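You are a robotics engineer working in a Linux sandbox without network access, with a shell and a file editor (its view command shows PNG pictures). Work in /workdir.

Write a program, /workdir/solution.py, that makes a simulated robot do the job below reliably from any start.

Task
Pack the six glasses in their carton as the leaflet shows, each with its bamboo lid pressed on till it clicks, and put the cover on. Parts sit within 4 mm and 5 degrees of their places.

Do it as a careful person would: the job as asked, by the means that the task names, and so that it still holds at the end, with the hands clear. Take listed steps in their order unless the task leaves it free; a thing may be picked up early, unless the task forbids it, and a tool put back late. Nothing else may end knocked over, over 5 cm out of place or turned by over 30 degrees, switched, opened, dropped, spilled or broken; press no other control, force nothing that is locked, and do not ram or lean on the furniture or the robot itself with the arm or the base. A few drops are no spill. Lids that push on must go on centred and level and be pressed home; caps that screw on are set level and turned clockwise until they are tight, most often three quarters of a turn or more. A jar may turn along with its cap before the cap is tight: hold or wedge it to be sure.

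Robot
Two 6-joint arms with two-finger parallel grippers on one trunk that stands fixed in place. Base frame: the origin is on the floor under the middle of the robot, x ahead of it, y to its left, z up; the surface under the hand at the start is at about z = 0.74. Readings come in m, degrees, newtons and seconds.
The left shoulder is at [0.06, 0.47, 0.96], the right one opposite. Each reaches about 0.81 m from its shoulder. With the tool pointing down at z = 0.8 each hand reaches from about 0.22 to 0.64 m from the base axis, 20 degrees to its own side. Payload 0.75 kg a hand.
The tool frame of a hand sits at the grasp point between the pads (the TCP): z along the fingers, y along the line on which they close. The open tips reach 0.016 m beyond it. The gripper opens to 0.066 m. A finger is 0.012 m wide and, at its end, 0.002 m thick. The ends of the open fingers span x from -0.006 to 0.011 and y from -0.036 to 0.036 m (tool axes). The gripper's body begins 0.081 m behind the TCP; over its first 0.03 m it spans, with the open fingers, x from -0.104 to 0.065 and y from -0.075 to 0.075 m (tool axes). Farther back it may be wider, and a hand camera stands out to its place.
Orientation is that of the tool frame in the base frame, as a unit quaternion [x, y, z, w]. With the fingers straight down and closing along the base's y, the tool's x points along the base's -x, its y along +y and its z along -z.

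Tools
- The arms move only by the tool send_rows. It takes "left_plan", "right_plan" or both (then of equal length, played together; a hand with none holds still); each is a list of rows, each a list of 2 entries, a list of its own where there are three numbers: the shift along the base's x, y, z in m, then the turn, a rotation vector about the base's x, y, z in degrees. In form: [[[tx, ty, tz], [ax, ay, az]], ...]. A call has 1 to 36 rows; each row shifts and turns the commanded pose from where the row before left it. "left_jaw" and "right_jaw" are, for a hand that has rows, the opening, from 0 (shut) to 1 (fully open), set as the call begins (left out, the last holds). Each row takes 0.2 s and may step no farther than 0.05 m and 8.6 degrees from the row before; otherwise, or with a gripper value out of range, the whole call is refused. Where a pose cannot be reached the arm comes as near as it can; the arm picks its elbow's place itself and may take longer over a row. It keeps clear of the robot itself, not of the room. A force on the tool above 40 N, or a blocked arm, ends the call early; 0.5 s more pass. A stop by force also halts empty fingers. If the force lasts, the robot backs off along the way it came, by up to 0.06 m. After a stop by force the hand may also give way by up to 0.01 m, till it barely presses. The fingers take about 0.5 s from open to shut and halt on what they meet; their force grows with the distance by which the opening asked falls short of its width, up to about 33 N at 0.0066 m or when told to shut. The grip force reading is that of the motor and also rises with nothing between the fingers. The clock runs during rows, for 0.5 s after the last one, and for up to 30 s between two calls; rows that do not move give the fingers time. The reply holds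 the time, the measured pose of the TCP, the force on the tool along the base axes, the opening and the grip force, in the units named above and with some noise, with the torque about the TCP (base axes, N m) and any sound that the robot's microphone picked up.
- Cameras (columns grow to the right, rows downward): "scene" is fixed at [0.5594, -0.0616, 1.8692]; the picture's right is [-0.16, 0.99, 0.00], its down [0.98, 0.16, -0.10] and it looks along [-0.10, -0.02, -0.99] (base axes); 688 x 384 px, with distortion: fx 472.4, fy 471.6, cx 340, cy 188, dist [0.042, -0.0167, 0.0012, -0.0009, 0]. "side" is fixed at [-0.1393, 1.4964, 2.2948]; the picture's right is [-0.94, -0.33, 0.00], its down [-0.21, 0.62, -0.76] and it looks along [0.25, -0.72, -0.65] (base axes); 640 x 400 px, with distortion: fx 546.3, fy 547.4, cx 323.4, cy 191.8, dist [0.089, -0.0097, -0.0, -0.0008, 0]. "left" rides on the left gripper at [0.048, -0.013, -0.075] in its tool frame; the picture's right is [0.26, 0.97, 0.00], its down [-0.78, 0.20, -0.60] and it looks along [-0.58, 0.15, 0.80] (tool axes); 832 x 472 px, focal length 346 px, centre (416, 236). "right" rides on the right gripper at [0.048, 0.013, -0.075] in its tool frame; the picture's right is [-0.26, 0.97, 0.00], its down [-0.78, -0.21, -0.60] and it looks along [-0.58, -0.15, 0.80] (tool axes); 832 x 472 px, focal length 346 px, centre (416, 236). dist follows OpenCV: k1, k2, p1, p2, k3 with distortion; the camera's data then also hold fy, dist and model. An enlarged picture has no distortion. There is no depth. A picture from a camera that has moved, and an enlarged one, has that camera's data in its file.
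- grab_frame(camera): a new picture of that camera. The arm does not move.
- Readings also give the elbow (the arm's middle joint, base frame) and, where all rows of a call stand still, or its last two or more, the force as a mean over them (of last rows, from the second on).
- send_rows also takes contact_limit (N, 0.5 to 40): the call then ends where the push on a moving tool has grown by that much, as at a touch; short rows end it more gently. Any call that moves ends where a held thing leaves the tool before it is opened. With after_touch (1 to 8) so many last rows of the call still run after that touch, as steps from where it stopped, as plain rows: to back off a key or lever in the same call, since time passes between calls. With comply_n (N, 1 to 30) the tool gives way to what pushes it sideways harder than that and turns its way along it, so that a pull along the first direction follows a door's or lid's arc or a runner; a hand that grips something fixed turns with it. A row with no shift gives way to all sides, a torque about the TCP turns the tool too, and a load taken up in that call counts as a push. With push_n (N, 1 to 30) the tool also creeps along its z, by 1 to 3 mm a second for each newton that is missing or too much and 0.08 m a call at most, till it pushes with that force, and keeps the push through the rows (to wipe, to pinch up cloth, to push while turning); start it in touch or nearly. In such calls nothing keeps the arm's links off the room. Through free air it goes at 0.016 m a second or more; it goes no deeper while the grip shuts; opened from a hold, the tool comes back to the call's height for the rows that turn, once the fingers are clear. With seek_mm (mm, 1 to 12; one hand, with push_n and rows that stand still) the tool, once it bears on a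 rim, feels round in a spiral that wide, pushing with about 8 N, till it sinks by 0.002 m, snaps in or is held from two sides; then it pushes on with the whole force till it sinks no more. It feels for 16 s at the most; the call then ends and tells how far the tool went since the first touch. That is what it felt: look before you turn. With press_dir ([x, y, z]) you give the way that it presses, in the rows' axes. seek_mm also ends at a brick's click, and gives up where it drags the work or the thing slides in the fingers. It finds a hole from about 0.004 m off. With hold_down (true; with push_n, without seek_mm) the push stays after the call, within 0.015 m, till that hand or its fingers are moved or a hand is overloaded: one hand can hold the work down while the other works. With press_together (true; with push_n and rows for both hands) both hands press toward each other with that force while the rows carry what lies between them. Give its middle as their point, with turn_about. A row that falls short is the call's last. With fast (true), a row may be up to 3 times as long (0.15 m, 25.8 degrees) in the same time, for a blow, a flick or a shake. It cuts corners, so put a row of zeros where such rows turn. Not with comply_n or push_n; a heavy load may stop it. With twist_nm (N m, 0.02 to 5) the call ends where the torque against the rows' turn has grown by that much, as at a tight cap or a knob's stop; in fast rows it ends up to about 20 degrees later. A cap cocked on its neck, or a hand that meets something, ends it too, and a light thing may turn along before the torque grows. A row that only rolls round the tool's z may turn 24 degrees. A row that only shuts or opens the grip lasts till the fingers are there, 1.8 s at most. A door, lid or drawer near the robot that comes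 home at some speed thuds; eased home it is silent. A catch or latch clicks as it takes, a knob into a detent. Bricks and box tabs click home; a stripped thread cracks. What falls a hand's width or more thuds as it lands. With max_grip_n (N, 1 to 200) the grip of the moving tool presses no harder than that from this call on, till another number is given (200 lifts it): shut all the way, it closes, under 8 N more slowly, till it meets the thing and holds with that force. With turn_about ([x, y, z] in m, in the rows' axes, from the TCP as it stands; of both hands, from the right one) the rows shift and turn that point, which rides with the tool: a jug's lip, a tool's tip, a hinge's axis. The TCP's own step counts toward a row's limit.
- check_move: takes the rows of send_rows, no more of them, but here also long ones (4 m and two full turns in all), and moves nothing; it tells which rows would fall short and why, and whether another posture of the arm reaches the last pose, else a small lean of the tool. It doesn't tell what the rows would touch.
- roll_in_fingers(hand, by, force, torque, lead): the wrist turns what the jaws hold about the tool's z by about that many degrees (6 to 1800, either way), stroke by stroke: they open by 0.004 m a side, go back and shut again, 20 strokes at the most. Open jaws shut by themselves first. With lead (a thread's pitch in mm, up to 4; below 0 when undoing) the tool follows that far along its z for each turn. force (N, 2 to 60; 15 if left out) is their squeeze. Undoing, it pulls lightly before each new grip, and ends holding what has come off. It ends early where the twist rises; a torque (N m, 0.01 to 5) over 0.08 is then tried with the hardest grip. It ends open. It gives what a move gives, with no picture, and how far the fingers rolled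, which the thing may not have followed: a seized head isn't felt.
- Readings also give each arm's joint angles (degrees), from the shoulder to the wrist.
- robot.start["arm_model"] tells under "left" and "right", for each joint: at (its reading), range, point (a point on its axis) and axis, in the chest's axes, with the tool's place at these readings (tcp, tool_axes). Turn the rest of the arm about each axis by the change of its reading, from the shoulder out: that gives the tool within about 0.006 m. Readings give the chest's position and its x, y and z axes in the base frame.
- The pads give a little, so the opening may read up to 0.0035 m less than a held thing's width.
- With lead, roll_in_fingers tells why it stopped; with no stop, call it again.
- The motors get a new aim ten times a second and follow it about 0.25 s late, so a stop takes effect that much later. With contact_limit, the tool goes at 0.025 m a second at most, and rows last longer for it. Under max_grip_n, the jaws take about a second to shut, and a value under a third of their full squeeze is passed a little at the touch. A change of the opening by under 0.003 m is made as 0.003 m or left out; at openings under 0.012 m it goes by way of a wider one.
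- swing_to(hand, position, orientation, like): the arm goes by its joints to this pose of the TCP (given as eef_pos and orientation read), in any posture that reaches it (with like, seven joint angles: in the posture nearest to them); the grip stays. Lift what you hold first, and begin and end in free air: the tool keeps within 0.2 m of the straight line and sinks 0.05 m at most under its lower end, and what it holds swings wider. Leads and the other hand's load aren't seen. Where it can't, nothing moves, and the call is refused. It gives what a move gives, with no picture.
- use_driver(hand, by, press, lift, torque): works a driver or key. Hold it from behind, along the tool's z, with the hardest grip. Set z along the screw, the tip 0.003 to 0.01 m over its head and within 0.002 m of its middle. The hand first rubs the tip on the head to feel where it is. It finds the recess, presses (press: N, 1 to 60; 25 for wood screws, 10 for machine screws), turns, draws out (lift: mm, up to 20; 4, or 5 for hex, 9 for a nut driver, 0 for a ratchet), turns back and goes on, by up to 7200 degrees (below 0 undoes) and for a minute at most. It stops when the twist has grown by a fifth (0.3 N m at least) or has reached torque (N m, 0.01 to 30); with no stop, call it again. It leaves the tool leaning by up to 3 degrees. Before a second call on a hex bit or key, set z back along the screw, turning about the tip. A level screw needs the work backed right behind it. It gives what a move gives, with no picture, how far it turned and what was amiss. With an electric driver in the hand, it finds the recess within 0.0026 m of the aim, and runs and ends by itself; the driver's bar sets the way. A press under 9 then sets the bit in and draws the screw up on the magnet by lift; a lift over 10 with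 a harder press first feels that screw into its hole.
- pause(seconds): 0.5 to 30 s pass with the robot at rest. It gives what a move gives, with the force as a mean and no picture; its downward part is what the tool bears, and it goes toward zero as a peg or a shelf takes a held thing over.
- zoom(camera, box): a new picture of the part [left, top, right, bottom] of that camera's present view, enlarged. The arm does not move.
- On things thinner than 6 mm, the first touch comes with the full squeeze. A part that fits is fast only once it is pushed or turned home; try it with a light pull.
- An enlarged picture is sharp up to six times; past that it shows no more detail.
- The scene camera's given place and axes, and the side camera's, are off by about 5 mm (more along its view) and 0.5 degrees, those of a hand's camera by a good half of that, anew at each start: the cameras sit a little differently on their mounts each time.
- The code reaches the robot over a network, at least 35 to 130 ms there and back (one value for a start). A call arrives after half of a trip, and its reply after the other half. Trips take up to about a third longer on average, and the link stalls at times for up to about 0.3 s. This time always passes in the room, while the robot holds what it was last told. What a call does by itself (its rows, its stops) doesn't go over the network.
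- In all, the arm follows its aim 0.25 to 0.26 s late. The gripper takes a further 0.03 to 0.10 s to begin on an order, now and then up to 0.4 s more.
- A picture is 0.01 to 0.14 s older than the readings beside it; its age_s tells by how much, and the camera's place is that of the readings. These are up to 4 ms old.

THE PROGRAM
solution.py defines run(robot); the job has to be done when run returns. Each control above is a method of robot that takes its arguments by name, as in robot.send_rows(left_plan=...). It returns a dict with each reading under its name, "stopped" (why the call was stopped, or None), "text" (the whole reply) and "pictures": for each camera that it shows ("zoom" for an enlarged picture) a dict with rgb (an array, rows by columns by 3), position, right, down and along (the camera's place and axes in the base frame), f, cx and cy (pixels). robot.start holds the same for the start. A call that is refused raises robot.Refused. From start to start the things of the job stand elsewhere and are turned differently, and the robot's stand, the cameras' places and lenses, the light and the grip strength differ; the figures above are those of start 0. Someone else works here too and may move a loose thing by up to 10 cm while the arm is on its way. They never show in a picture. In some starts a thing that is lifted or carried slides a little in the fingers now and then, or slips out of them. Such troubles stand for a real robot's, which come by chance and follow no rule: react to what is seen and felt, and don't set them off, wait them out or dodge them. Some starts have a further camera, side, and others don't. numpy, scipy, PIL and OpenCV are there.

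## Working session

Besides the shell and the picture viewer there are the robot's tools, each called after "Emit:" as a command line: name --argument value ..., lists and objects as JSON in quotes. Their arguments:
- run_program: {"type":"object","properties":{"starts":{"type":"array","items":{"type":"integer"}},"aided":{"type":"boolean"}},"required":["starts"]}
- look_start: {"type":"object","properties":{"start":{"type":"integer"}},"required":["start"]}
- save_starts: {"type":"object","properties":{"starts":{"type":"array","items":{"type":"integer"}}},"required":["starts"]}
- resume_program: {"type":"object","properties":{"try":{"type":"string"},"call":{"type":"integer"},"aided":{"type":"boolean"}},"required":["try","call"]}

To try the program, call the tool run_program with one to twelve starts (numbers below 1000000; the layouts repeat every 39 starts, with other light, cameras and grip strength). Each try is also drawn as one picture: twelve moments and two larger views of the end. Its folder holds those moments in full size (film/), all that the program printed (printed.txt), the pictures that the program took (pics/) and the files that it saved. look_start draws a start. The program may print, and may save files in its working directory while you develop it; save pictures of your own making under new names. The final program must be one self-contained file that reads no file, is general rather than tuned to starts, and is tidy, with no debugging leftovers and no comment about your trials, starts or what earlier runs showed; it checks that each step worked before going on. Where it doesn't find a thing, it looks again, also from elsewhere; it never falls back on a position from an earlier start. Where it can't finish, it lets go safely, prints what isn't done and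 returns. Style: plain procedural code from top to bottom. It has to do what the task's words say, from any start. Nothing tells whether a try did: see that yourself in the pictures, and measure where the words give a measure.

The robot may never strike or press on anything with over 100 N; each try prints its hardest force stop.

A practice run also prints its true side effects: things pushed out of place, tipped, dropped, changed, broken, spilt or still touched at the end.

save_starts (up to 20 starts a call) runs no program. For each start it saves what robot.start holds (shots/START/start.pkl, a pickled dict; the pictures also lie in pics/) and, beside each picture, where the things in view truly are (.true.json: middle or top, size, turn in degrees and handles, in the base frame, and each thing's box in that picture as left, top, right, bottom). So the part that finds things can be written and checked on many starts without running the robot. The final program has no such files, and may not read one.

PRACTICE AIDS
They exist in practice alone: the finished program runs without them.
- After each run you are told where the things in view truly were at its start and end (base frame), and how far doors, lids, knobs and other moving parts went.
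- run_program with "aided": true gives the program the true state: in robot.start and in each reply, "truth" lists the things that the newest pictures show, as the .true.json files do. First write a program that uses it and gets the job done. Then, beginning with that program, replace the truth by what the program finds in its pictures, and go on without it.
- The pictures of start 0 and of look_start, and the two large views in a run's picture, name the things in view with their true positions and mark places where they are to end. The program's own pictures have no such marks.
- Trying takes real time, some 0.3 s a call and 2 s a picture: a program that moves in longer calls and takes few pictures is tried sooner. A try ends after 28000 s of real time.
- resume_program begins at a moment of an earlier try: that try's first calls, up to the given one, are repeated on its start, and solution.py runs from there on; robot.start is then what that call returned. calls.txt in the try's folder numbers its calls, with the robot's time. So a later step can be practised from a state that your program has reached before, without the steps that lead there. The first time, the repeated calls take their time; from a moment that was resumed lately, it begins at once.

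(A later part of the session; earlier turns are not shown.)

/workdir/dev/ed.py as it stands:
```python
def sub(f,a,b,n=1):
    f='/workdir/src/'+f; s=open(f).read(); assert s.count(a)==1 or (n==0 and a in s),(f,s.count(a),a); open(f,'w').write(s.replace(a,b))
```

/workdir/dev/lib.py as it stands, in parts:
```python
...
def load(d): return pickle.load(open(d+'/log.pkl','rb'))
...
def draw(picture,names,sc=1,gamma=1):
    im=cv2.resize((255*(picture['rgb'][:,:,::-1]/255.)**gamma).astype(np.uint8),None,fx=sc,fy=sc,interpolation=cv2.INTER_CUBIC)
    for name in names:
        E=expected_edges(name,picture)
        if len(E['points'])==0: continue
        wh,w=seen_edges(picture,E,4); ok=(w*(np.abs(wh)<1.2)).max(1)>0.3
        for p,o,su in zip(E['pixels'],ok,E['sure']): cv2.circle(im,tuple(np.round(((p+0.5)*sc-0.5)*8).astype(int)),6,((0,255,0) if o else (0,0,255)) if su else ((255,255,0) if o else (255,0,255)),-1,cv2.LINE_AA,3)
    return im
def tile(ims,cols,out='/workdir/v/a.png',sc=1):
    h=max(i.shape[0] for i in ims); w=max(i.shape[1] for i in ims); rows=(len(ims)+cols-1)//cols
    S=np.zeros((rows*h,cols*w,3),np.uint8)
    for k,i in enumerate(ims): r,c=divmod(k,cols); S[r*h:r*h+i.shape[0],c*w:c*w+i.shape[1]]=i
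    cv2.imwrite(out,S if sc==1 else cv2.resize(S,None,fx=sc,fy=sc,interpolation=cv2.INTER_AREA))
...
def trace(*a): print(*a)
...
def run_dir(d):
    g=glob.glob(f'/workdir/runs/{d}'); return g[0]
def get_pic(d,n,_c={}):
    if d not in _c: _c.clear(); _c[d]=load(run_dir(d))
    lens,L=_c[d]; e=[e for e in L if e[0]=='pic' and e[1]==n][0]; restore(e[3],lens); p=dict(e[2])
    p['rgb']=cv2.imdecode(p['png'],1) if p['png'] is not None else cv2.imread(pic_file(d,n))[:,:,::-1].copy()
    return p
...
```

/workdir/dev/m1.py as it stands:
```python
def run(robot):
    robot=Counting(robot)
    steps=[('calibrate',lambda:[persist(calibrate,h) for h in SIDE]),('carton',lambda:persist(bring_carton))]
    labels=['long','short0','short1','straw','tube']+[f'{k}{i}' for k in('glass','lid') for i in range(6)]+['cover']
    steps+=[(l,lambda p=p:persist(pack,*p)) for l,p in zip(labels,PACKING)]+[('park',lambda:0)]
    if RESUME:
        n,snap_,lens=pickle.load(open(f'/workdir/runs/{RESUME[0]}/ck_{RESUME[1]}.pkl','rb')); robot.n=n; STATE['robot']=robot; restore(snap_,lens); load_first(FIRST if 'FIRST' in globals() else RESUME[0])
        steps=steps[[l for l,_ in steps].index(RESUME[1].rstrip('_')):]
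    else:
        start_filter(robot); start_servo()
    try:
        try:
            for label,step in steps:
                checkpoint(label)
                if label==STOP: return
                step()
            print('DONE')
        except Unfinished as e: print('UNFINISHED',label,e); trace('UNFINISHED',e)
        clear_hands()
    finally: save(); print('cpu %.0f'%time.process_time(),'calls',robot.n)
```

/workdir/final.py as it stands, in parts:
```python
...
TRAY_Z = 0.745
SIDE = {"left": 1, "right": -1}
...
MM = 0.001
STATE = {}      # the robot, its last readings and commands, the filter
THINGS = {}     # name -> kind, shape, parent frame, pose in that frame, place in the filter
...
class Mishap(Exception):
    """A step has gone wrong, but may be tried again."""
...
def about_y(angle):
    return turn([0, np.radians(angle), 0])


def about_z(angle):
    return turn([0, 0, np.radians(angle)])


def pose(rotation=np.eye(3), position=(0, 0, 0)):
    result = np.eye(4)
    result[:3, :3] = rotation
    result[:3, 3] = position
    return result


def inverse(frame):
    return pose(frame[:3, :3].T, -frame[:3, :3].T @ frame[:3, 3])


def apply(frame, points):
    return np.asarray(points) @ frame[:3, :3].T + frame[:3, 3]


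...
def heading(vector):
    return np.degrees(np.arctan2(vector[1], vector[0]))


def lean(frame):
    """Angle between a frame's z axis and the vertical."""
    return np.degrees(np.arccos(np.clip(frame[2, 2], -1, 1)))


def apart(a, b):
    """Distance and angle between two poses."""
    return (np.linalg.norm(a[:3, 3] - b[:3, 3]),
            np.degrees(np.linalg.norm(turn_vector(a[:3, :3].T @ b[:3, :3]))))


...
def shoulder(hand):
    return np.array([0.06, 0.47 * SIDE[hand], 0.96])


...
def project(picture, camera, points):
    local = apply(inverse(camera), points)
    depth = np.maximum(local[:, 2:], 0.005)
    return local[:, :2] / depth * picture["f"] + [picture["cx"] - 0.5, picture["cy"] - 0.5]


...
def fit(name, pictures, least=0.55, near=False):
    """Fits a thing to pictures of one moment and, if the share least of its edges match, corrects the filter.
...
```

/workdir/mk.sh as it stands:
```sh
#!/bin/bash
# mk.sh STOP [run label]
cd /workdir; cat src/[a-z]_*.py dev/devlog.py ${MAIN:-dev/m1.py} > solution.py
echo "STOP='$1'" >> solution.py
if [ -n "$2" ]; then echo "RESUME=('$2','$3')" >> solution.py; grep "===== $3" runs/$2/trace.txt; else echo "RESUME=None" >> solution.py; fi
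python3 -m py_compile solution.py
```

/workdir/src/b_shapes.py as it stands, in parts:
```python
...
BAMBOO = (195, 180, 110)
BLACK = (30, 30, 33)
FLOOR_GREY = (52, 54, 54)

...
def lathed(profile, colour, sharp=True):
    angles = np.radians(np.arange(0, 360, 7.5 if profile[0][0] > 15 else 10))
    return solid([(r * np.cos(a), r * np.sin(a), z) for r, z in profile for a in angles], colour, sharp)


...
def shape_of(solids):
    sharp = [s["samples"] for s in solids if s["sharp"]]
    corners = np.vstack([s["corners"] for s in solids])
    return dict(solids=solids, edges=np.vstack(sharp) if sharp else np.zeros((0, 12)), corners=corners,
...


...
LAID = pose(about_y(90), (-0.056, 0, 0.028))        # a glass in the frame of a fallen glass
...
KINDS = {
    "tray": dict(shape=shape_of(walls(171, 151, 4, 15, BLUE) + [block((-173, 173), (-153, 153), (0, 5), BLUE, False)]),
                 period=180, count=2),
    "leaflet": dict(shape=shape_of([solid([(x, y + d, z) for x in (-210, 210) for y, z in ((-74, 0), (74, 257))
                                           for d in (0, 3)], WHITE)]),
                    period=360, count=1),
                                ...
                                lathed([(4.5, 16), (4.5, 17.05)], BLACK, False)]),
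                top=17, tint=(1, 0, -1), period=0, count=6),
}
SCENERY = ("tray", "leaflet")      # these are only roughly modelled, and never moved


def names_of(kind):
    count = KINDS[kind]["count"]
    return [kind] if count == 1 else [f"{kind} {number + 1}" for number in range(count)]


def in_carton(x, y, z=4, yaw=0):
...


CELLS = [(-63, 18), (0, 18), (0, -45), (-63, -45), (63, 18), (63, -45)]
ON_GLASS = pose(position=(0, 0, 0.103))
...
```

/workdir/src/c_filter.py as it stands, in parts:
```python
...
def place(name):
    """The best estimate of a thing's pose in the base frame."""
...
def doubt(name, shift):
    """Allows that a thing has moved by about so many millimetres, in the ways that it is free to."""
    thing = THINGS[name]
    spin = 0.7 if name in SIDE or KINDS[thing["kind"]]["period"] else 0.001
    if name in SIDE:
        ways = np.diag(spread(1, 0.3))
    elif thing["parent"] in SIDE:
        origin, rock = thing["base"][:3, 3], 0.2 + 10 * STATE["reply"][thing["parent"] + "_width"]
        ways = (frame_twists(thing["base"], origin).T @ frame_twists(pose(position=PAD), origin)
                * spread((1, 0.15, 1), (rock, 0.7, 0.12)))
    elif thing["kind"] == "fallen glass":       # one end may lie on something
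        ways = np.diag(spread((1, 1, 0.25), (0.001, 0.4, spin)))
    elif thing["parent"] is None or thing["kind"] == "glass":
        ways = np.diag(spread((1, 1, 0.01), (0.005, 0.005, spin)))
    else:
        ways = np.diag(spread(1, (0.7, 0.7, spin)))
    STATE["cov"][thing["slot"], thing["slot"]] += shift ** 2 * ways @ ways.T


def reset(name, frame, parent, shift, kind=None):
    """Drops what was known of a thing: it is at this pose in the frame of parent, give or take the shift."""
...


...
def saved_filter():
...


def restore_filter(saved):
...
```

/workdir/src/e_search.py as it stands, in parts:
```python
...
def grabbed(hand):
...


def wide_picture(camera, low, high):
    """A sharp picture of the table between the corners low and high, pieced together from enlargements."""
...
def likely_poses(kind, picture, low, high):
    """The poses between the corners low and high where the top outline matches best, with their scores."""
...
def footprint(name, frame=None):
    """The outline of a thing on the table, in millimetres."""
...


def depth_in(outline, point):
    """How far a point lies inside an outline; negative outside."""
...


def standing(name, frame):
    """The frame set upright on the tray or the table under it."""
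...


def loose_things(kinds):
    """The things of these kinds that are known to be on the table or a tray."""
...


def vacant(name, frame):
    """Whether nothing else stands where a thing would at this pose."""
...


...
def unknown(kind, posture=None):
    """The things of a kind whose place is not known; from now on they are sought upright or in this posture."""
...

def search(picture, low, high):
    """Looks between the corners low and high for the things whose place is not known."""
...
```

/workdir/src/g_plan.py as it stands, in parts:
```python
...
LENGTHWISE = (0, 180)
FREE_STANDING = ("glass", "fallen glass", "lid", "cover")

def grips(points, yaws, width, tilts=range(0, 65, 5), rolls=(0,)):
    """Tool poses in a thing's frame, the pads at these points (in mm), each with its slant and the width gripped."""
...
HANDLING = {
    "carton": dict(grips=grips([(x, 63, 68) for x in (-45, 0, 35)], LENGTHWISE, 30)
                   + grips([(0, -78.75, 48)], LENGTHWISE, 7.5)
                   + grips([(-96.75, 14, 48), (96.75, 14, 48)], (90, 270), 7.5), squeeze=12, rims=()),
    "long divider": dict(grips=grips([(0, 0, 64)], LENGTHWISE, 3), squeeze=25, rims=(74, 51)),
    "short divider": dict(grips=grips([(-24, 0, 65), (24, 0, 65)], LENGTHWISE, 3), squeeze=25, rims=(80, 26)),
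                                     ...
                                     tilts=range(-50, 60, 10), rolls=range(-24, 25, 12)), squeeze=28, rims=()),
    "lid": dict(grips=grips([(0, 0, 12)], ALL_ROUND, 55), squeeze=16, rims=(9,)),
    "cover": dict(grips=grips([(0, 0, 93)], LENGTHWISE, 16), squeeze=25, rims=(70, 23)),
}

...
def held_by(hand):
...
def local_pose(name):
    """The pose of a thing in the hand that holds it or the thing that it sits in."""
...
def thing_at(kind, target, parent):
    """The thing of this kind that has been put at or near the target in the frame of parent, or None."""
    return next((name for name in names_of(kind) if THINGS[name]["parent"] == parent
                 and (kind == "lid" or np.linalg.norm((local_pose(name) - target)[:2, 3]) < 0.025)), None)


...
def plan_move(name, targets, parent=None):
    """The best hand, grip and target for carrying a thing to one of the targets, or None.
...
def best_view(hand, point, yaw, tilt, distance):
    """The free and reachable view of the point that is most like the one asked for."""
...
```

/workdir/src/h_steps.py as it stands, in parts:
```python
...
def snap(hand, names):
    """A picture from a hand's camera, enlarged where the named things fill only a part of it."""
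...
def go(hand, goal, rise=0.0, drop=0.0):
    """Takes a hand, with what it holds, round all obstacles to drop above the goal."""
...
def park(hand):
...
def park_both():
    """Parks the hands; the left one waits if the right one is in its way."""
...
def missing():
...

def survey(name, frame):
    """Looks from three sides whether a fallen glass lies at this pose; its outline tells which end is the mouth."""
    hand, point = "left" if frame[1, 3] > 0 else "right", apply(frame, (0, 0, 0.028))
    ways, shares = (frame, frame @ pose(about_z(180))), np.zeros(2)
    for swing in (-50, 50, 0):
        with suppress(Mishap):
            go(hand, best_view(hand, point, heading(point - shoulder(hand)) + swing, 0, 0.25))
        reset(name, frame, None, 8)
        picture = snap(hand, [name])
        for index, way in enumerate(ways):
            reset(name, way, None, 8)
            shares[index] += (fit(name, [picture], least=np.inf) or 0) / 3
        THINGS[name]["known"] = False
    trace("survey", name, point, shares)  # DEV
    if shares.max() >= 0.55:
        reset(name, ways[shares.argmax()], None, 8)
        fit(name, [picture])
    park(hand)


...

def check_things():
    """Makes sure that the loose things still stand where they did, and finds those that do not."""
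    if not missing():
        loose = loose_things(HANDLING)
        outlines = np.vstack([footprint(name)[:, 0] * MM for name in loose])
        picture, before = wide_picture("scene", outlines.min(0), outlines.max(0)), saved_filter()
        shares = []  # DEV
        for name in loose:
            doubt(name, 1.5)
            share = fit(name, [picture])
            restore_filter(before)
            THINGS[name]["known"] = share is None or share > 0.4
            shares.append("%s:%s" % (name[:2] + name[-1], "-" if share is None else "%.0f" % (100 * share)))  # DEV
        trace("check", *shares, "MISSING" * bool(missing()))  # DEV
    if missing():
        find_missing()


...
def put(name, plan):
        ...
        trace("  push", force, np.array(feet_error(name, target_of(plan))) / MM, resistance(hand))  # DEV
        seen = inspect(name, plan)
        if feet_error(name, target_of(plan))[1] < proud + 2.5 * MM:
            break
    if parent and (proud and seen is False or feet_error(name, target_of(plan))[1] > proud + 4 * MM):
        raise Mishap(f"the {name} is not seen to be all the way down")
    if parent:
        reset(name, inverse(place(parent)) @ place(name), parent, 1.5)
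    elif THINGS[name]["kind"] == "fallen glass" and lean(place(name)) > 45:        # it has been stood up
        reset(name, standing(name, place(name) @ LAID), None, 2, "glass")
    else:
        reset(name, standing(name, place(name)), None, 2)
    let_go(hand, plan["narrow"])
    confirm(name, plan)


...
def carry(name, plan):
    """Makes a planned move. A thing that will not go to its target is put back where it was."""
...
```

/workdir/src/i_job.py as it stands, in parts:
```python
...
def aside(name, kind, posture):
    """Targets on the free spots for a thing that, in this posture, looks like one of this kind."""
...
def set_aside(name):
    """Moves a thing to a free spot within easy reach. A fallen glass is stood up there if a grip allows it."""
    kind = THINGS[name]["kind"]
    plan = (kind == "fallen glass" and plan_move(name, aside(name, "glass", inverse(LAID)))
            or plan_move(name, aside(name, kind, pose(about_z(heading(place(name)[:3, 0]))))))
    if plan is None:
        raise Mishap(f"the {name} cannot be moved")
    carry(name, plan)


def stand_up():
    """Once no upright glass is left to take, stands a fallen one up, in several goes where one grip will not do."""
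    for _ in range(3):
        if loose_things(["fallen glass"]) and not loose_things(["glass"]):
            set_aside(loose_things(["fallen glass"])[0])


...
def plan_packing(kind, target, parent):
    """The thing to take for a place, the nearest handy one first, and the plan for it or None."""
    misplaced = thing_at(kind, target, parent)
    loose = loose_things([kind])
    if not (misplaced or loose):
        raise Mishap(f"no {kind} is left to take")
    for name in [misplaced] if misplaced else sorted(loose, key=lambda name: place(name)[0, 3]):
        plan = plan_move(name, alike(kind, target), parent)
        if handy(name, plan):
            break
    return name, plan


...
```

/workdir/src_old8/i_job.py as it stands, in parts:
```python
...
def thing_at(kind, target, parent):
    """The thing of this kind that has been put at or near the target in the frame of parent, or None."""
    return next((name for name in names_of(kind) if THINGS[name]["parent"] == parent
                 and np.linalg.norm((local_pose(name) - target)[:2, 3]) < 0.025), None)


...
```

View /workdir/v/a.png

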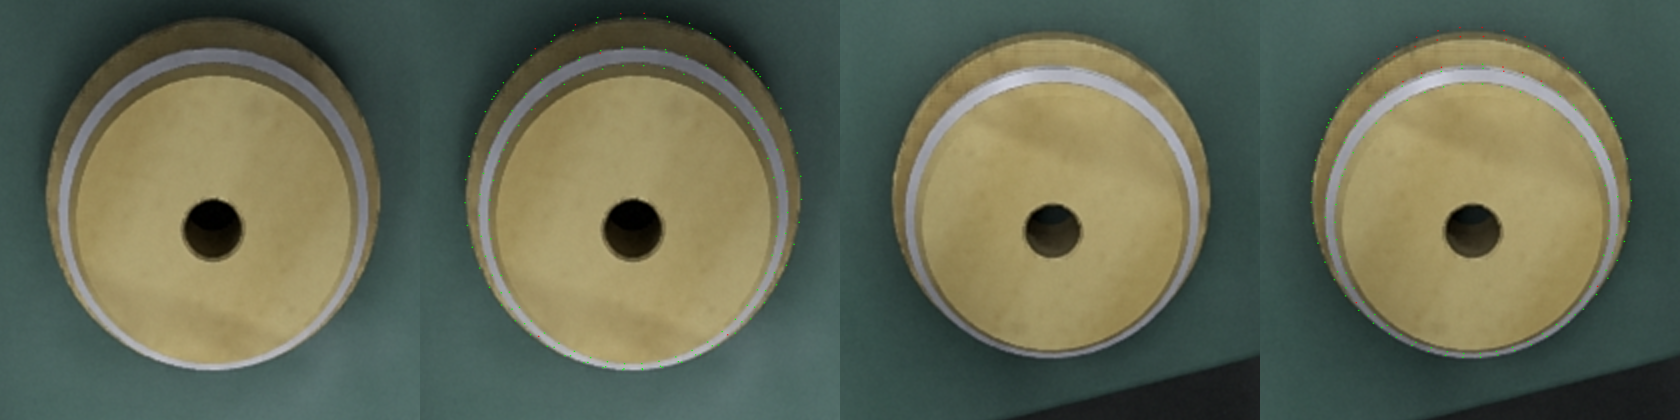

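```bash
cd /workdir/dev; cat > e.py <<'E'
from ed import sub
import re
f='/workdir/src/h_steps.py'; s=open(f).read()
a=s.index('def survey(name, frame):'); b=s.index('def check_things():')
new='''def try_lying(name, kind, frame, picture):
    """How well a thing fits the picture as this kind near this pose, neither sunk into the ground nor on a known lid."""
    before = saved_filter()
    reset(name, frame, None, 8, kind)
    share, found = fit(name, [picture], 0.3) or 0, place(name)
    restore_filter(before)
    THINGS[name]["known"] = False
    taken = any(THINGS[lid]["known"] and apart(place(lid), found)[0] < 0.015 for lid in names_of("lid"))
    return 0 if taken or found[2, 3] < standing(name, found)[2, 3] - 4 * MM else share


def survey(name, guesses):
    """Looks from three sides whether a thing lies at a spot in one of the ways guessed, each a kind and a pose."""
    point = apply(guesses[0][1], (0, 0, 0.02))
    hand, shares = "left" if point[1] > 0 else "right", np.zeros(len(guesses))
    for swing in (-50, 50, 0):
        with suppress(Mishap):
            go(hand, best_view(hand, point, heading(point - shoulder(hand)) + swing, 0, 0.25))
        reset(name, guesses[0][1], None, 8, guesses[0][0])
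        picture = snap(hand, [name])
        shares += [try_lying(name, *guess, picture) / 3 for guess in guesses]
    trace("survey", name, point, shares)  # DEV
    if shares.max() >= 0.55:
        kind, frame = guesses[shares.argmax()]
        reset(name, frame, None, 8, kind)
        fit(name, [picture])
        trace("found", kind, place(name)[:3, 3] / MM, lean(place(name)))  # DEV
    park(hand)


def find_glass(name, picture, low, high):
    """Seeks a glass that lies on its side. Its outline tells which end is the mouth."""
    spots = [frame for _, frame in likely_poses("fallen glass", picture, low, high) if vacant(name, frame)]
    for spot in spots[:4]:
        if not THINGS[name]["known"]:
            survey(name, [("fallen glass", standing(name, spot) @ pose(about_z(yaw))) for yaw in (0, 180)])


def find_lid(name, picture, low, high):
    """Seeks a lid that may lie level, upside down or cocked, on the table or on a packed glass."""
    THINGS[name]["known"] = False
    lids = [place(lid) for lid in names_of("lid") if THINGS[lid]["known"]]
    spots = [standing(name, frame) for score, frame in likely_poses("lid", picture, low, high) if score > 0.4]
    spots = [spot for spot in spots if all(apart(spot, lid)[0] > 0.015 for lid in lids)
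             and depth_in(footprint("carton"), spot[:2, 3]) < 0][:3]
    packed = filter(None, [thing_at("glass", in_carton(*cell), "carton") for cell in CELLS])
    spots += [place(glass) @ ON_GLASS for glass in packed if not thing_at("lid", ON_GLASS, glass)]
    cocked = [pose(about_z(yaw) @ about_y(20), (0, 0, 0.008)) for yaw in range(0, 360, 60)]
    for spot in spots:
        if not THINGS[name]["known"]:
            survey(name, [("lid", spot), ("flipped lid", spot)] + [("lid", spot @ posture) for posture in cocked])


def find_missing():
    """Searches with the scene camera, the arms out of its way, and then with the hands' cameras.

    A glass that does not stand anywhere, or a lid that has got lost, may have slipped from the fingers and fallen.
    """
    low, high = (0.2, -0.7), (0.85, 0.62)
    park_both()
    picture = wide_picture("scene", low, high)
    lost_lids = unknown("lid") if "first picture" in STATE else []
    STATE.setdefault("first picture", picture)
    search(picture, low, high)
    for name in lost_lids:
        find_lid(name, picture, low, high)
    for name in unknown("glass", "fallen glass"):
        find_glass(name, picture, low, high)
    for x, y in ((0.4, 0.35), (0.4, 0.05), (0.62, 0.3), (0.3, 0.55)):
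        for hand in SIDE:
            if missing() and held_by(hand) is None:
                point = np.array([x, y * SIDE[hand], 0.8])
                go(hand, best_view(hand, point, heading(point - shoulder(hand)), 0, 0.35))
                search(grabbed(hand), point[:2] - 0.2, point[:2] + 0.2)
                park(hand)
    if missing():
        raise Mishap("cannot find: " + ", ".join(missing()))


'''
open(f,'w').write(s[:a]+new+s[b:])
sub('g_plan.py','and (kind == "lid" or np.linalg.norm((local_pose(name) - target)[:2, 3]) < 0.025)), None)','and np.linalg.norm((local_pose(name) - target)[:2, 3]) < 0.025), None)')
sub('b_shapes.py','''                top=17, tint=(1, 0, -1), period=0, count=6),
}
''','''                top=17, tint=(1, 0, -1), period=0, count=6),
    "flipped lid": dict(shape=shape_of([lathed([(27.5, 0), (27.5, 8)], BAMBOO), lathed([(22.5, 7), (22.5, 17)], BAMBOO),
                                        lathed([(24.3, 12), (24.3, 15)], SEAL_GREY)]), top=17, period=0, count=0),
}
# Of a fallen thing: its upright kind, the pose over a spot in which it is let go, and its upright frame in its own.
# A lid is set on its edge a little past upright, and topples onto its plug.
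RIGHTING = {"fallen glass": ("glass", inverse(LAID), LAID),
            "flipped lid": ("lid", pose(about_y(100), (-0.015, 0, 0.0285)), pose(position=(0, 0, 0.035)))}
''')
sub('b_shapes.py','BLACK = (30, 30, 33)\n','SEAL_GREY = (170, 170, 175)\nBLACK = (30, 30, 33)\n')
sub('c_filter.py','''    elif thing["parent"] is None or thing["kind"] == "glass":''','''    elif thing["kind"] == "glass" or thing["parent"] is None and thing["base"][2, 3] < TRAY_Z + MM:''')
sub('g_plan.py','FREE_STANDING = ("glass", "fallen glass", "lid", "cover")','FREE_STANDING = ("glass", "fallen glass", "lid", "flipped lid", "cover")')
sub('g_plan.py','''squeeze=16, rims=(9,)),
''','''squeeze=16, rims=(9,)),
    "flipped lid": dict(grips=grips([(0, 0, 10)], range(0, 360, 45), 55, tilts=range(-45, 60, 5)), squeeze=16, rims=()),
''')
sub('h_steps.py','''    elif THINGS[name]["kind"] == "fallen glass" and lean(place(name)) > 45:        # it has been stood up
        reset(name, standing(name, place(name) @ LAID), None, 2, "glass")
''','''    elif THINGS[name]["kind"] in RIGHTING and lean(place(name)) > 45:
        upright, _, frame = RIGHTING[THINGS[name]["kind"]]
        reset(name, standing(name, place(name) @ frame), None, 2, upright)
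''')
sub('i_job.py','''A fallen glass is stood up there if a grip allows it."""
    kind = THINGS[name]["kind"]
    plan = (kind == "fallen glass" and plan_move(name, aside(name, "glass", inverse(LAID)))
''','''A fallen one is righted there if a grip allows it."""
    kind = THINGS[name]["kind"]
    plan = (kind in RIGHTING and plan_move(name, aside(name, *RIGHTING[kind][:2]))
''')
sub('i_job.py','''    """Once no upright glass is left to take, stands a fallen one up, in several goes where one grip will not do."""
    for _ in range(3):
        if loose_things(["fallen glass"]) and not loose_things(["glass"]):
            set_aside(loose_things(["fallen glass"])[0])
''','''    """Rights a fallen thing once no upright one of its kind is left, in several goes where one grip will not do."""
    for _, (fallen, (upright, *_)) in product(range(3), RIGHTING.items()):
        if loose_things([fallen]) and not loose_things([upright]):
            set_aside(loose_things([fallen])[0])
''')
sub('i_job.py','''    """The thing to take for a place, the nearest handy one first, and the plan for it or None."""
    misplaced = thing_at(kind, target, parent)
    loose = loose_things([kind])
''','''    """The thing to take for a place and the plan for it, or None: one that lies on top, else the nearest handy one."""
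    misplaced = thing_at(kind, target, parent)
    loose = sorted(loose_things([kind]), key=lambda name: (place(name)[2, 3] < TRAY_Z + 4 * MM, place(name)[0, 3]))
''')
sub('i_job.py','for name in [misplaced] if misplaced else sorted(loose, key=lambda name: place(name)[0, 3]):','for name in [misplaced] if misplaced else loose:')
E
python3 e.py; cat > t2.py <<'E'
from lib import *
p=get_pic('031_start50',976); fr=standing('lid 3',place('lid 3')); THINGS['lid 3']['known']=False
cocked = [pose(about_z(yaw) @ about_y(20), (0, 0, 0.008)) for yaw in range(0, 360, 60)]
print([round(try_lying('lid 3',*g,p),2) for g in [("lid", fr), ("flipped lid", fr)] + [("lid", fr @ c) for c in cocked]])
for yaw in range(0,180,30):
    reset('lid 3',fr@pose(about_z(yaw)),None,1,'flipped lid'); t=time.time()
    pl=plan_move('lid 3',aside('lid 3',*RIGHTING['flipped lid'][:2])); print(yaw,'%.1f s'%(time.time()-t),pl and (180-lean(pl['target']@pl['grip']),pl['target'][:3,3]))
E
python3 t2.py
```

```text
[0, np.float64(0.85), 0, 0, 0, 0, 0, 0]
0 5.7 s None
30 5.4 s None
plan lid 3 left tilt 35.0 score 0.33 yaw -120 to -90
60 5.2 s (np.float64(65.0), array([0.47 , 0.365, 0.773]))
plan lid 3 left tilt 40.0 score 0.37 yaw -90 to -60
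90 5.7 s (np.float64(60.000000000000014), array([0.478, 0.502, 0.768]))
plan lid 3 left tilt 35.0 score 0.40 yaw -60 to -90
120 5.9 s (np.float64(65.0), array([0.47 , 0.365, 0.773]))
plan lid 3 left tilt 35.0 score 0.09 yaw -30 to -90
150 5.8 s (np.float64(65.0), array([0.47 , 0.365, 0.773]))
```

```bash
cd /workdir; cat > dev/m9.py <<'E'
_persist=persist
FLIP=[1]
def persist(step,*a):
    if FLIP and step is pack and a[0]=='lid':
        FLIP.pop(); name=loose_things(['lid'])[0]; old=HANDLING['lid']['grips']
        HANDLING['lid']['grips']=grips([(0,0,12)],LENGTHWISE,55,tilts=range(-45,60,5)); best=None
        for yaw in range(0,180,30):
            reset(name,place(name)@pose(about_z(30)),None,0.5)
            best=plan_move(name,aside(name,'lid',pose(about_y(103),(-0.015,0,0.031))))
            if best: break
        HANDLING['lid']['grips']=old
        try: carry(name,best)
        except Mishap as m: trace('expected',m)
        THINGS[name].update(parent=None,known=False); trace('FLIPPED')
    return _persist(step,*a)
E
cat dev/m1.py >> dev/m9.py; MAIN=dev/m9.py ./mk.sh cover 033_start133 lid5
```

```text
 867  1089 ===== lid5
```

Emit:
resume_program --try "033_start133" --call 867

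```text
start 133: the program ran to its end; ended at 1228 s after 78 calls; force stops 0; side effects: none; picture: runs/048_start133/film.png
truly, at the start (base frame, m): six-cell carton middle [0.466, -0.07, 0.779], turned -21.0 degrees; small can glass middle [0.464, 0.339, 0.801], turned 90.0 degrees; small can glass middle [0.464, 0.244, 0.801], turned 130.0 degrees; small can glass middle [0.464, 0.149, 0.801], turned 170.0 degrees; small can glass middle [0.55, 0.339, 0.801], turned -150.0 degrees; small can glass middle [0.55, 0.244, 0.801], turned -110.0 degrees; small can glass middle [0.736, 0.246, 0.796], turned -32.0 degrees; long divider middle [0.385, -0.335, 0.785], turned -90.0 degrees; short divider middle [0.347, -0.335, 0.785], turned -90.0 degrees; short divider middle [0.309, -0.335, 0.785], turned -90.0 degrees; straw box middle [0.51, -0.482, 0.795], turned 0.0 degrees; brush tube middle [0.35, -0.475, 0.801], turned 90.0 degrees; carton cover middle [0.51, -0.33, 0.796], turned -90.0 degrees; small bamboo lid middle [0.378, 0.338, 0.753], turned 90.0 degrees; small bamboo lid middle [0.378, 0.244, 0.753], turned 145.0 degrees; small bamboo lid middle [0.378, 0.149, 0.753], turned -160.0 degrees
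truly, at the end (base frame, m): six-cell carton middle [0.352, -0.019, 0.779], turned 179.0 degrees; small can glass middle [0.352, -0.036, 0.8], turned 122.0 degrees; small can glass middle [0.416, -0.038, 0.8], turned 160.0 degrees; small can glass middle [0.352, 0.027, 0.8], turned 140.0 degrees; small can glass middle [0.288, -0.035, 0.8], turned -135.0 degrees; small can glass middle [0.416, 0.025, 0.8], turned 145.0 degrees; small can glass middle [0.291, 0.026, 0.8], turned 88.0 degrees; long divider middle [0.353, -0.006, 0.784], turned -1.0 degrees; short divider middle [0.322, -0.006, 0.784], turned 90.0 degrees; short divider middle [0.384, -0.006, 0.784], turned 90.0 degrees; straw box middle [0.366, -0.081, 0.794], turned 180.0 degrees; brush tube middle [0.271, -0.082, 0.8], turned -90.0 degrees; carton cover middle [0.51, -0.33, 0.796], turned -90.0 degrees; small bamboo lid middle [0.416, 0.025, 0.857], turned -135.0 degrees; small bamboo lid middle [0.288, -0.035, 0.855], turned -81.0 degrees; small bamboo lid middle [0.291, 0.026, 0.855], turned -55.0 degrees
cpu 15 calls 945
```

```bash
cd /workdir; cut -c1-170 $(ls -d runs/* | tail -1)/trace.txt | head -90
```

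```text
 867  1089 ===== lid5
 867  1089 plan lid 4 left tilt 35.0 score 0.12 yaw 0 to -90
 871  1108  look left lid 4:0.89
 873  1110  look left lid 4:0.98
 876  1116  at grip [ 0.3 -0.9 -1.1]
 877  1117  width 53.4 15.3
 879  1119  look left lid 4:0.83
 882  1129  look left lid 4:0.54
 882  1129   off 3.2 height 25.8 lean 102.7 Fz -1.2 slip [ 0.11 -0.12  1.38] [0.77 0.59 0.02]
 884  1133   push 1.5 [ 0.62 -0.73] -0.3
 885  1133  look left lid 4:0.42
 885  1133   off 0.6 height -0.7 lean 102.8 Fz -0.3 slip [ 0.11 -0.12  1.38] [0.77 0.59 0.02]
 890  1139    shifted lid 4 14 0.78 > 0.41 [ 36. 100.  72. 102.]
 890  1139  look left lid 4:0.78
 890  1139 placed lid 4 off 63.9 height -7.6 lean 0.0
 890  1139 FLIPPED
 904  1148 lid 1.79 0.46 0.35
 910  1165 survey lid 4 [0.45 0.27 0.77] [0.89 0.24 0.64 0.54 0.69 0.46 0.31 0.42]
 910  1165 found lid [452.21 274.41 745.03] 0.009988302643736534
 911  1170 plan lid 4 left tilt 0.0 score 0.66 yaw -150 to 44
 915  1184  look left lid 4:0.92
 917  1186  look left lid 4:0.92
 918  1189  at grip [ 1.3 -0.6  0.1]
 919  1191  width 53.4 15.3
 921  1193  look left lid 4:0.89
 925  1204  look left right carton:0.77 lid 4:0.80 glass 5:0.79
 925  1204   off 1.3 height 34.6 lean 0.7 Fz -0.3 slip [-1.58  0.09  0.73] [ 0.86 -0.62 -0.  ]
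 928  1207  look left right carton:0.77 lid 4:0.79 glass 5:0.78
 928  1207   off 0.5 height 13.0 lean 0.2 Fz -0.6 slip [-1.52  0.08  0.64] [ 0.88 -0.59 -0.  ]
 931  1209  look left right carton:0.78 lid 4:0.84 glass 5:0.49
 931  1209   off 0.9 height 3.1 lean 0.3 Fz -1.4 slip [-1.46  0.07  0.58] [ 0.85 -0.68 -0.  ]
 932  1211   push 0 [0.48 2.22] -0.6
 934  1211  look left right carton:0.79 lid 4:0.83 glass 5:0.60
 934  1211   off 0.4 height 2.2 lean 0.1 Fz -0.6 slip [-1.46  0.05  0.52] [ 0.8  -0.58 -0.  ]
 940  1218  look left right carton:0.79 lid 4:0.90 glass 5:-
 940  1218 placed lid 4 off 0.7 height 1.9 lean 1.4
 944  1223 SOUND send_rows snap
 944  1226   press 13 [-0.7  0.2  1.5] [-0.8, 1.7, 12.8]
 945  1228 ===== cover
```

```bash
cd /workdir; sed -i 's/about_y(103),(-0.015,0,0.031)/about_y(120),(-0.015,0,0.055)/' dev/m9.py; sed -i 's/LENGTHWISE,55,tilts=range(-45,60,5)); best/LENGTHWISE,55,tilts=range(-45,60,5)); best/' dev/m9.py; MAIN=dev/m9.py ./mk.sh cover 033_start133 lid5
```

```text
 867  1089 ===== lid5
```

Emit:
resume_program --try "033_start133" --call 867

```text
start 133: the program ran to its end; ended at 1283 s after 108 calls; force stops 0; side effects: none; picture: runs/049_start133/film.png
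truly, at the start (base frame, m): six-cell carton middle [0.466, -0.07, 0.779], turned -21.0 degrees; small can glass middle [0.464, 0.339, 0.801], turned 90.0 degrees; small can glass middle [0.464, 0.244, 0.801], turned 130.0 degrees; small can glass middle [0.464, 0.149, 0.801], turned 170.0 degrees; small can glass middle [0.55, 0.339, 0.801], turned -150.0 degrees; small can glass middle [0.55, 0.244, 0.801], turned -110.0 degrees; small can glass middle [0.736, 0.246, 0.796], turned -32.0 degrees; long divider middle [0.385, -0.335, 0.785], turned -90.0 degrees; short divider middle [0.347, -0.335, 0.785], turned -90.0 degrees; short divider middle [0.309, -0.335, 0.785], turned -90.0 degrees; straw box middle [0.51, -0.482, 0.795], turned 0.0 degrees; brush tube middle [0.35, -0.475, 0.801], turned 90.0 degrees; carton cover middle [0.51, -0.33, 0.796], turned -90.0 degrees; small bamboo lid middle [0.378, 0.338, 0.753], turned 90.0 degrees; small bamboo lid middle [0.378, 0.244, 0.753], turned 145.0 degrees; small bamboo lid middle [0.378, 0.149, 0.753], turned -160.0 degrees
truly, at the end (base frame, m): six-cell carton middle [0.352, -0.019, 0.779], turned 179.0 degrees; small can glass middle [0.352, -0.036, 0.8], turned 122.0 degrees; small can glass middle [0.416, -0.038, 0.8], turned 160.0 degrees; small can glass middle [0.352, 0.027, 0.8], turned 140.0 degrees; small can glass middle [0.288, -0.035, 0.8], turned -135.0 degrees; small can glass middle [0.416, 0.025, 0.8], turned 145.0 degrees; small can glass middle [0.291, 0.026, 0.8], turned 88.0 degrees; long divider middle [0.353, -0.006, 0.784], turned -1.0 degrees; short divider middle [0.322, -0.006, 0.784], turned 90.0 degrees; short divider middle [0.384, -0.006, 0.784], turned 90.0 degrees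; straw box middle [0.366, -0.081, 0.794], turned 180.0 degrees; brush tube middle [0.271, -0.082, 0.8], turned -90.0 degrees; carton cover middle [0.51, -0.33, 0.796], turned -90.0 degrees; small bamboo lid middle [0.416, 0.025, 0.857], turned -135.0 degrees; small bamboo lid middle [0.288, -0.035, 0.855], turned -81.0 degrees; small bamboo lid middle [0.291, 0.026, 0.855], turned 126.0 degrees
cpu 17 calls 975
```

```bash
cd /workdir; cut -c1-170 $(ls -d runs/* | tail -1)/trace.txt | head -70
```

```text
 867  1089 ===== lid5
 867  1089 plan lid 4 left tilt 40.0 score -0.44 yaw 0 to -120
 871  1107  look left lid 4:0.86
 876  1114  look left lid 4:0.93
 877  1116  at grip [ 0.4 -0.8  0.1]
 878  1118  width 53.4 15.9
 880  1120  look left lid 4:0.91
 883  1131  look left lid 4:0.25
 883  1131   off 2.8 height 25.2 lean 119.2 Fz -1.6 slip [-0.19 -0.08  0.42] [0.65 0.58 0.02]
 885  1135   push 1.5 [ 1.73 -2.46] -2.1
 886  1135  look left lid 4:0.25
 886  1135   off 1.7 height -2.5 lean 119.6 Fz -2.1 slip [-0.19 -0.08  0.42] [0.65 0.58 0.02]
 891  1141  look left lid 4:0.26
 893  1148  look left lid 4:0.03
 893  1148 MISHAP in carry the lid 4 is not where it was let go 0.066
 893  1148 expected the lid 4 is not where it was let go
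 893  1148 FLIPPED
 906  1155 lid 1.87 0.45 0.36
 912  1171 survey lid 4 [0.36 0.2  0.77] [0.72 0.77 0.   0.   0.   0.08 0.31 0.06]
 912  1171 found flipped lid [361.31 202.15 745.03] 0.04259349542760979
 913  1177 plan lid 4 left tilt 50.0 score -0.37 yaw -0 to 90
 916  1188  look left lid 4:0.67
 921  1194  look left lid 4:0.66
 922  1197  at grip [0.9 0.2 0.5]
 923  1198  width 52.4 15.4
 925  1201  look left lid 4:0.60
 928  1210  look left lid 4:0.39
 928  1210   off 1.4 height 24.2 lean 100.2 Fz -0.7 slip [-2.33 -0.04  1.26] [-0.31 -0.38  0.02]
 930  1215   push 1.5 [ 0.32 -0.53] 0.8
 931  1215  look left lid 4:0.35
 931  1215   off 0.3 height -0.5 lean 100.2 Fz 0.8 slip [-2.33 -0.04  1.26] [-0.31 -0.38  0.02]
 936  1221  look left lid 4:0.88
 936  1221 placed lid 4 off 64.8 height -4.9 lean 0.0
 936  1221 plan lid 4 left tilt 0.0 score 0.66 yaw -44 to 44
 941  1237  look left lid 4:0.95
 944  1241  look left lid 4:0.95
 946  1244  at grip [ 1.1 -0.6  0.3]
 947  1246  width 53.6 15.8
 949  1248  look left lid 4:0.89
 952  1255  look left right carton:0.79 lid 4:0.81 glass 5:0.77
 952  1255   off 2.7 height 33.1 lean 0.7 Fz 0.0 slip [-0.64  0.07  0.58] [ 0.83 -0.36  0.  ]
 958  1262  look left right carton:0.80 lid 4:0.81 glass 5:0.80
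 958  1262   off 0.1 height 13.1 lean 0.2 Fz -0.9 slip [-0.59  0.06  0.48] [ 0.67 -0.3   0.  ]
 961  1264  look left right carton:0.79 lid 4:0.85 glass 5:0.41
 961  1264   off 0.4 height 3.1 lean 0.2 Fz -0.5 slip [-0.47  0.02  0.35] [ 0.5  -0.34 -0.  ]
 962  1266   push 0 [1.1  2.02] 0.4
 964  1266  look left right carton:0.80 lid 4:0.83 glass 5:0.62
 964  1266   off 1.1 height 2.0 lean 0.4 Fz 0.4 slip [-0.45 -0.01  0.33] [ 0.4  -0.33 -0.01]
 970  1272  look left right carton:0.76 lid 4:0.89 glass 5:-
 970  1272 placed lid 4 off 0.7 height 1.9 lean 1.3
 974  1278 SOUND send_rows snap
 974  1280   press 13 [-0.8  0.1  1.7] [-1.1, 1.8, 12.6]
 975  1283 ===== cover
```

```bash
cd /workdir/dev; cat > t2.py <<'E'
from lib import *
ims=[]; R='049_start133'
L=load(run_dir(R))[1]; ns=[e[1] for e in L if e[0]=='pic' and 906<e[1]<=928]; print(ns)
for n in ns:
    p=get_pic(R,n)
    if n<=912: reset('lid 4',pose(position=(0.3613,0.2021,0.745)),None,3,'flipped lid')
    THINGS['lid 4']['shape']=KINDS['flipped lid']['shape']
    s=fit('lid 4',[p],0.1); print(n,round(s,2))
    c=project(p,place('left camera'),apply(place('lid 4'),[(0,0,0.008)]))[0].astype(int)
    im=np.pad(draw(p,['lid 4'],2),((300,300),(300,300),(0,0))); ims.append(im[2*c[1]+90:2*c[1]+510,2*c[0]+90:2*c[0]+510])
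tile(ims,4)
E
python3 t2.py
```

```text
[908, 910, 912, 916, 921, 925, 928]
908 0.78
910 0.75
912 0.77
916 0.67
921 0.66
925 0.6
928 0.39
```

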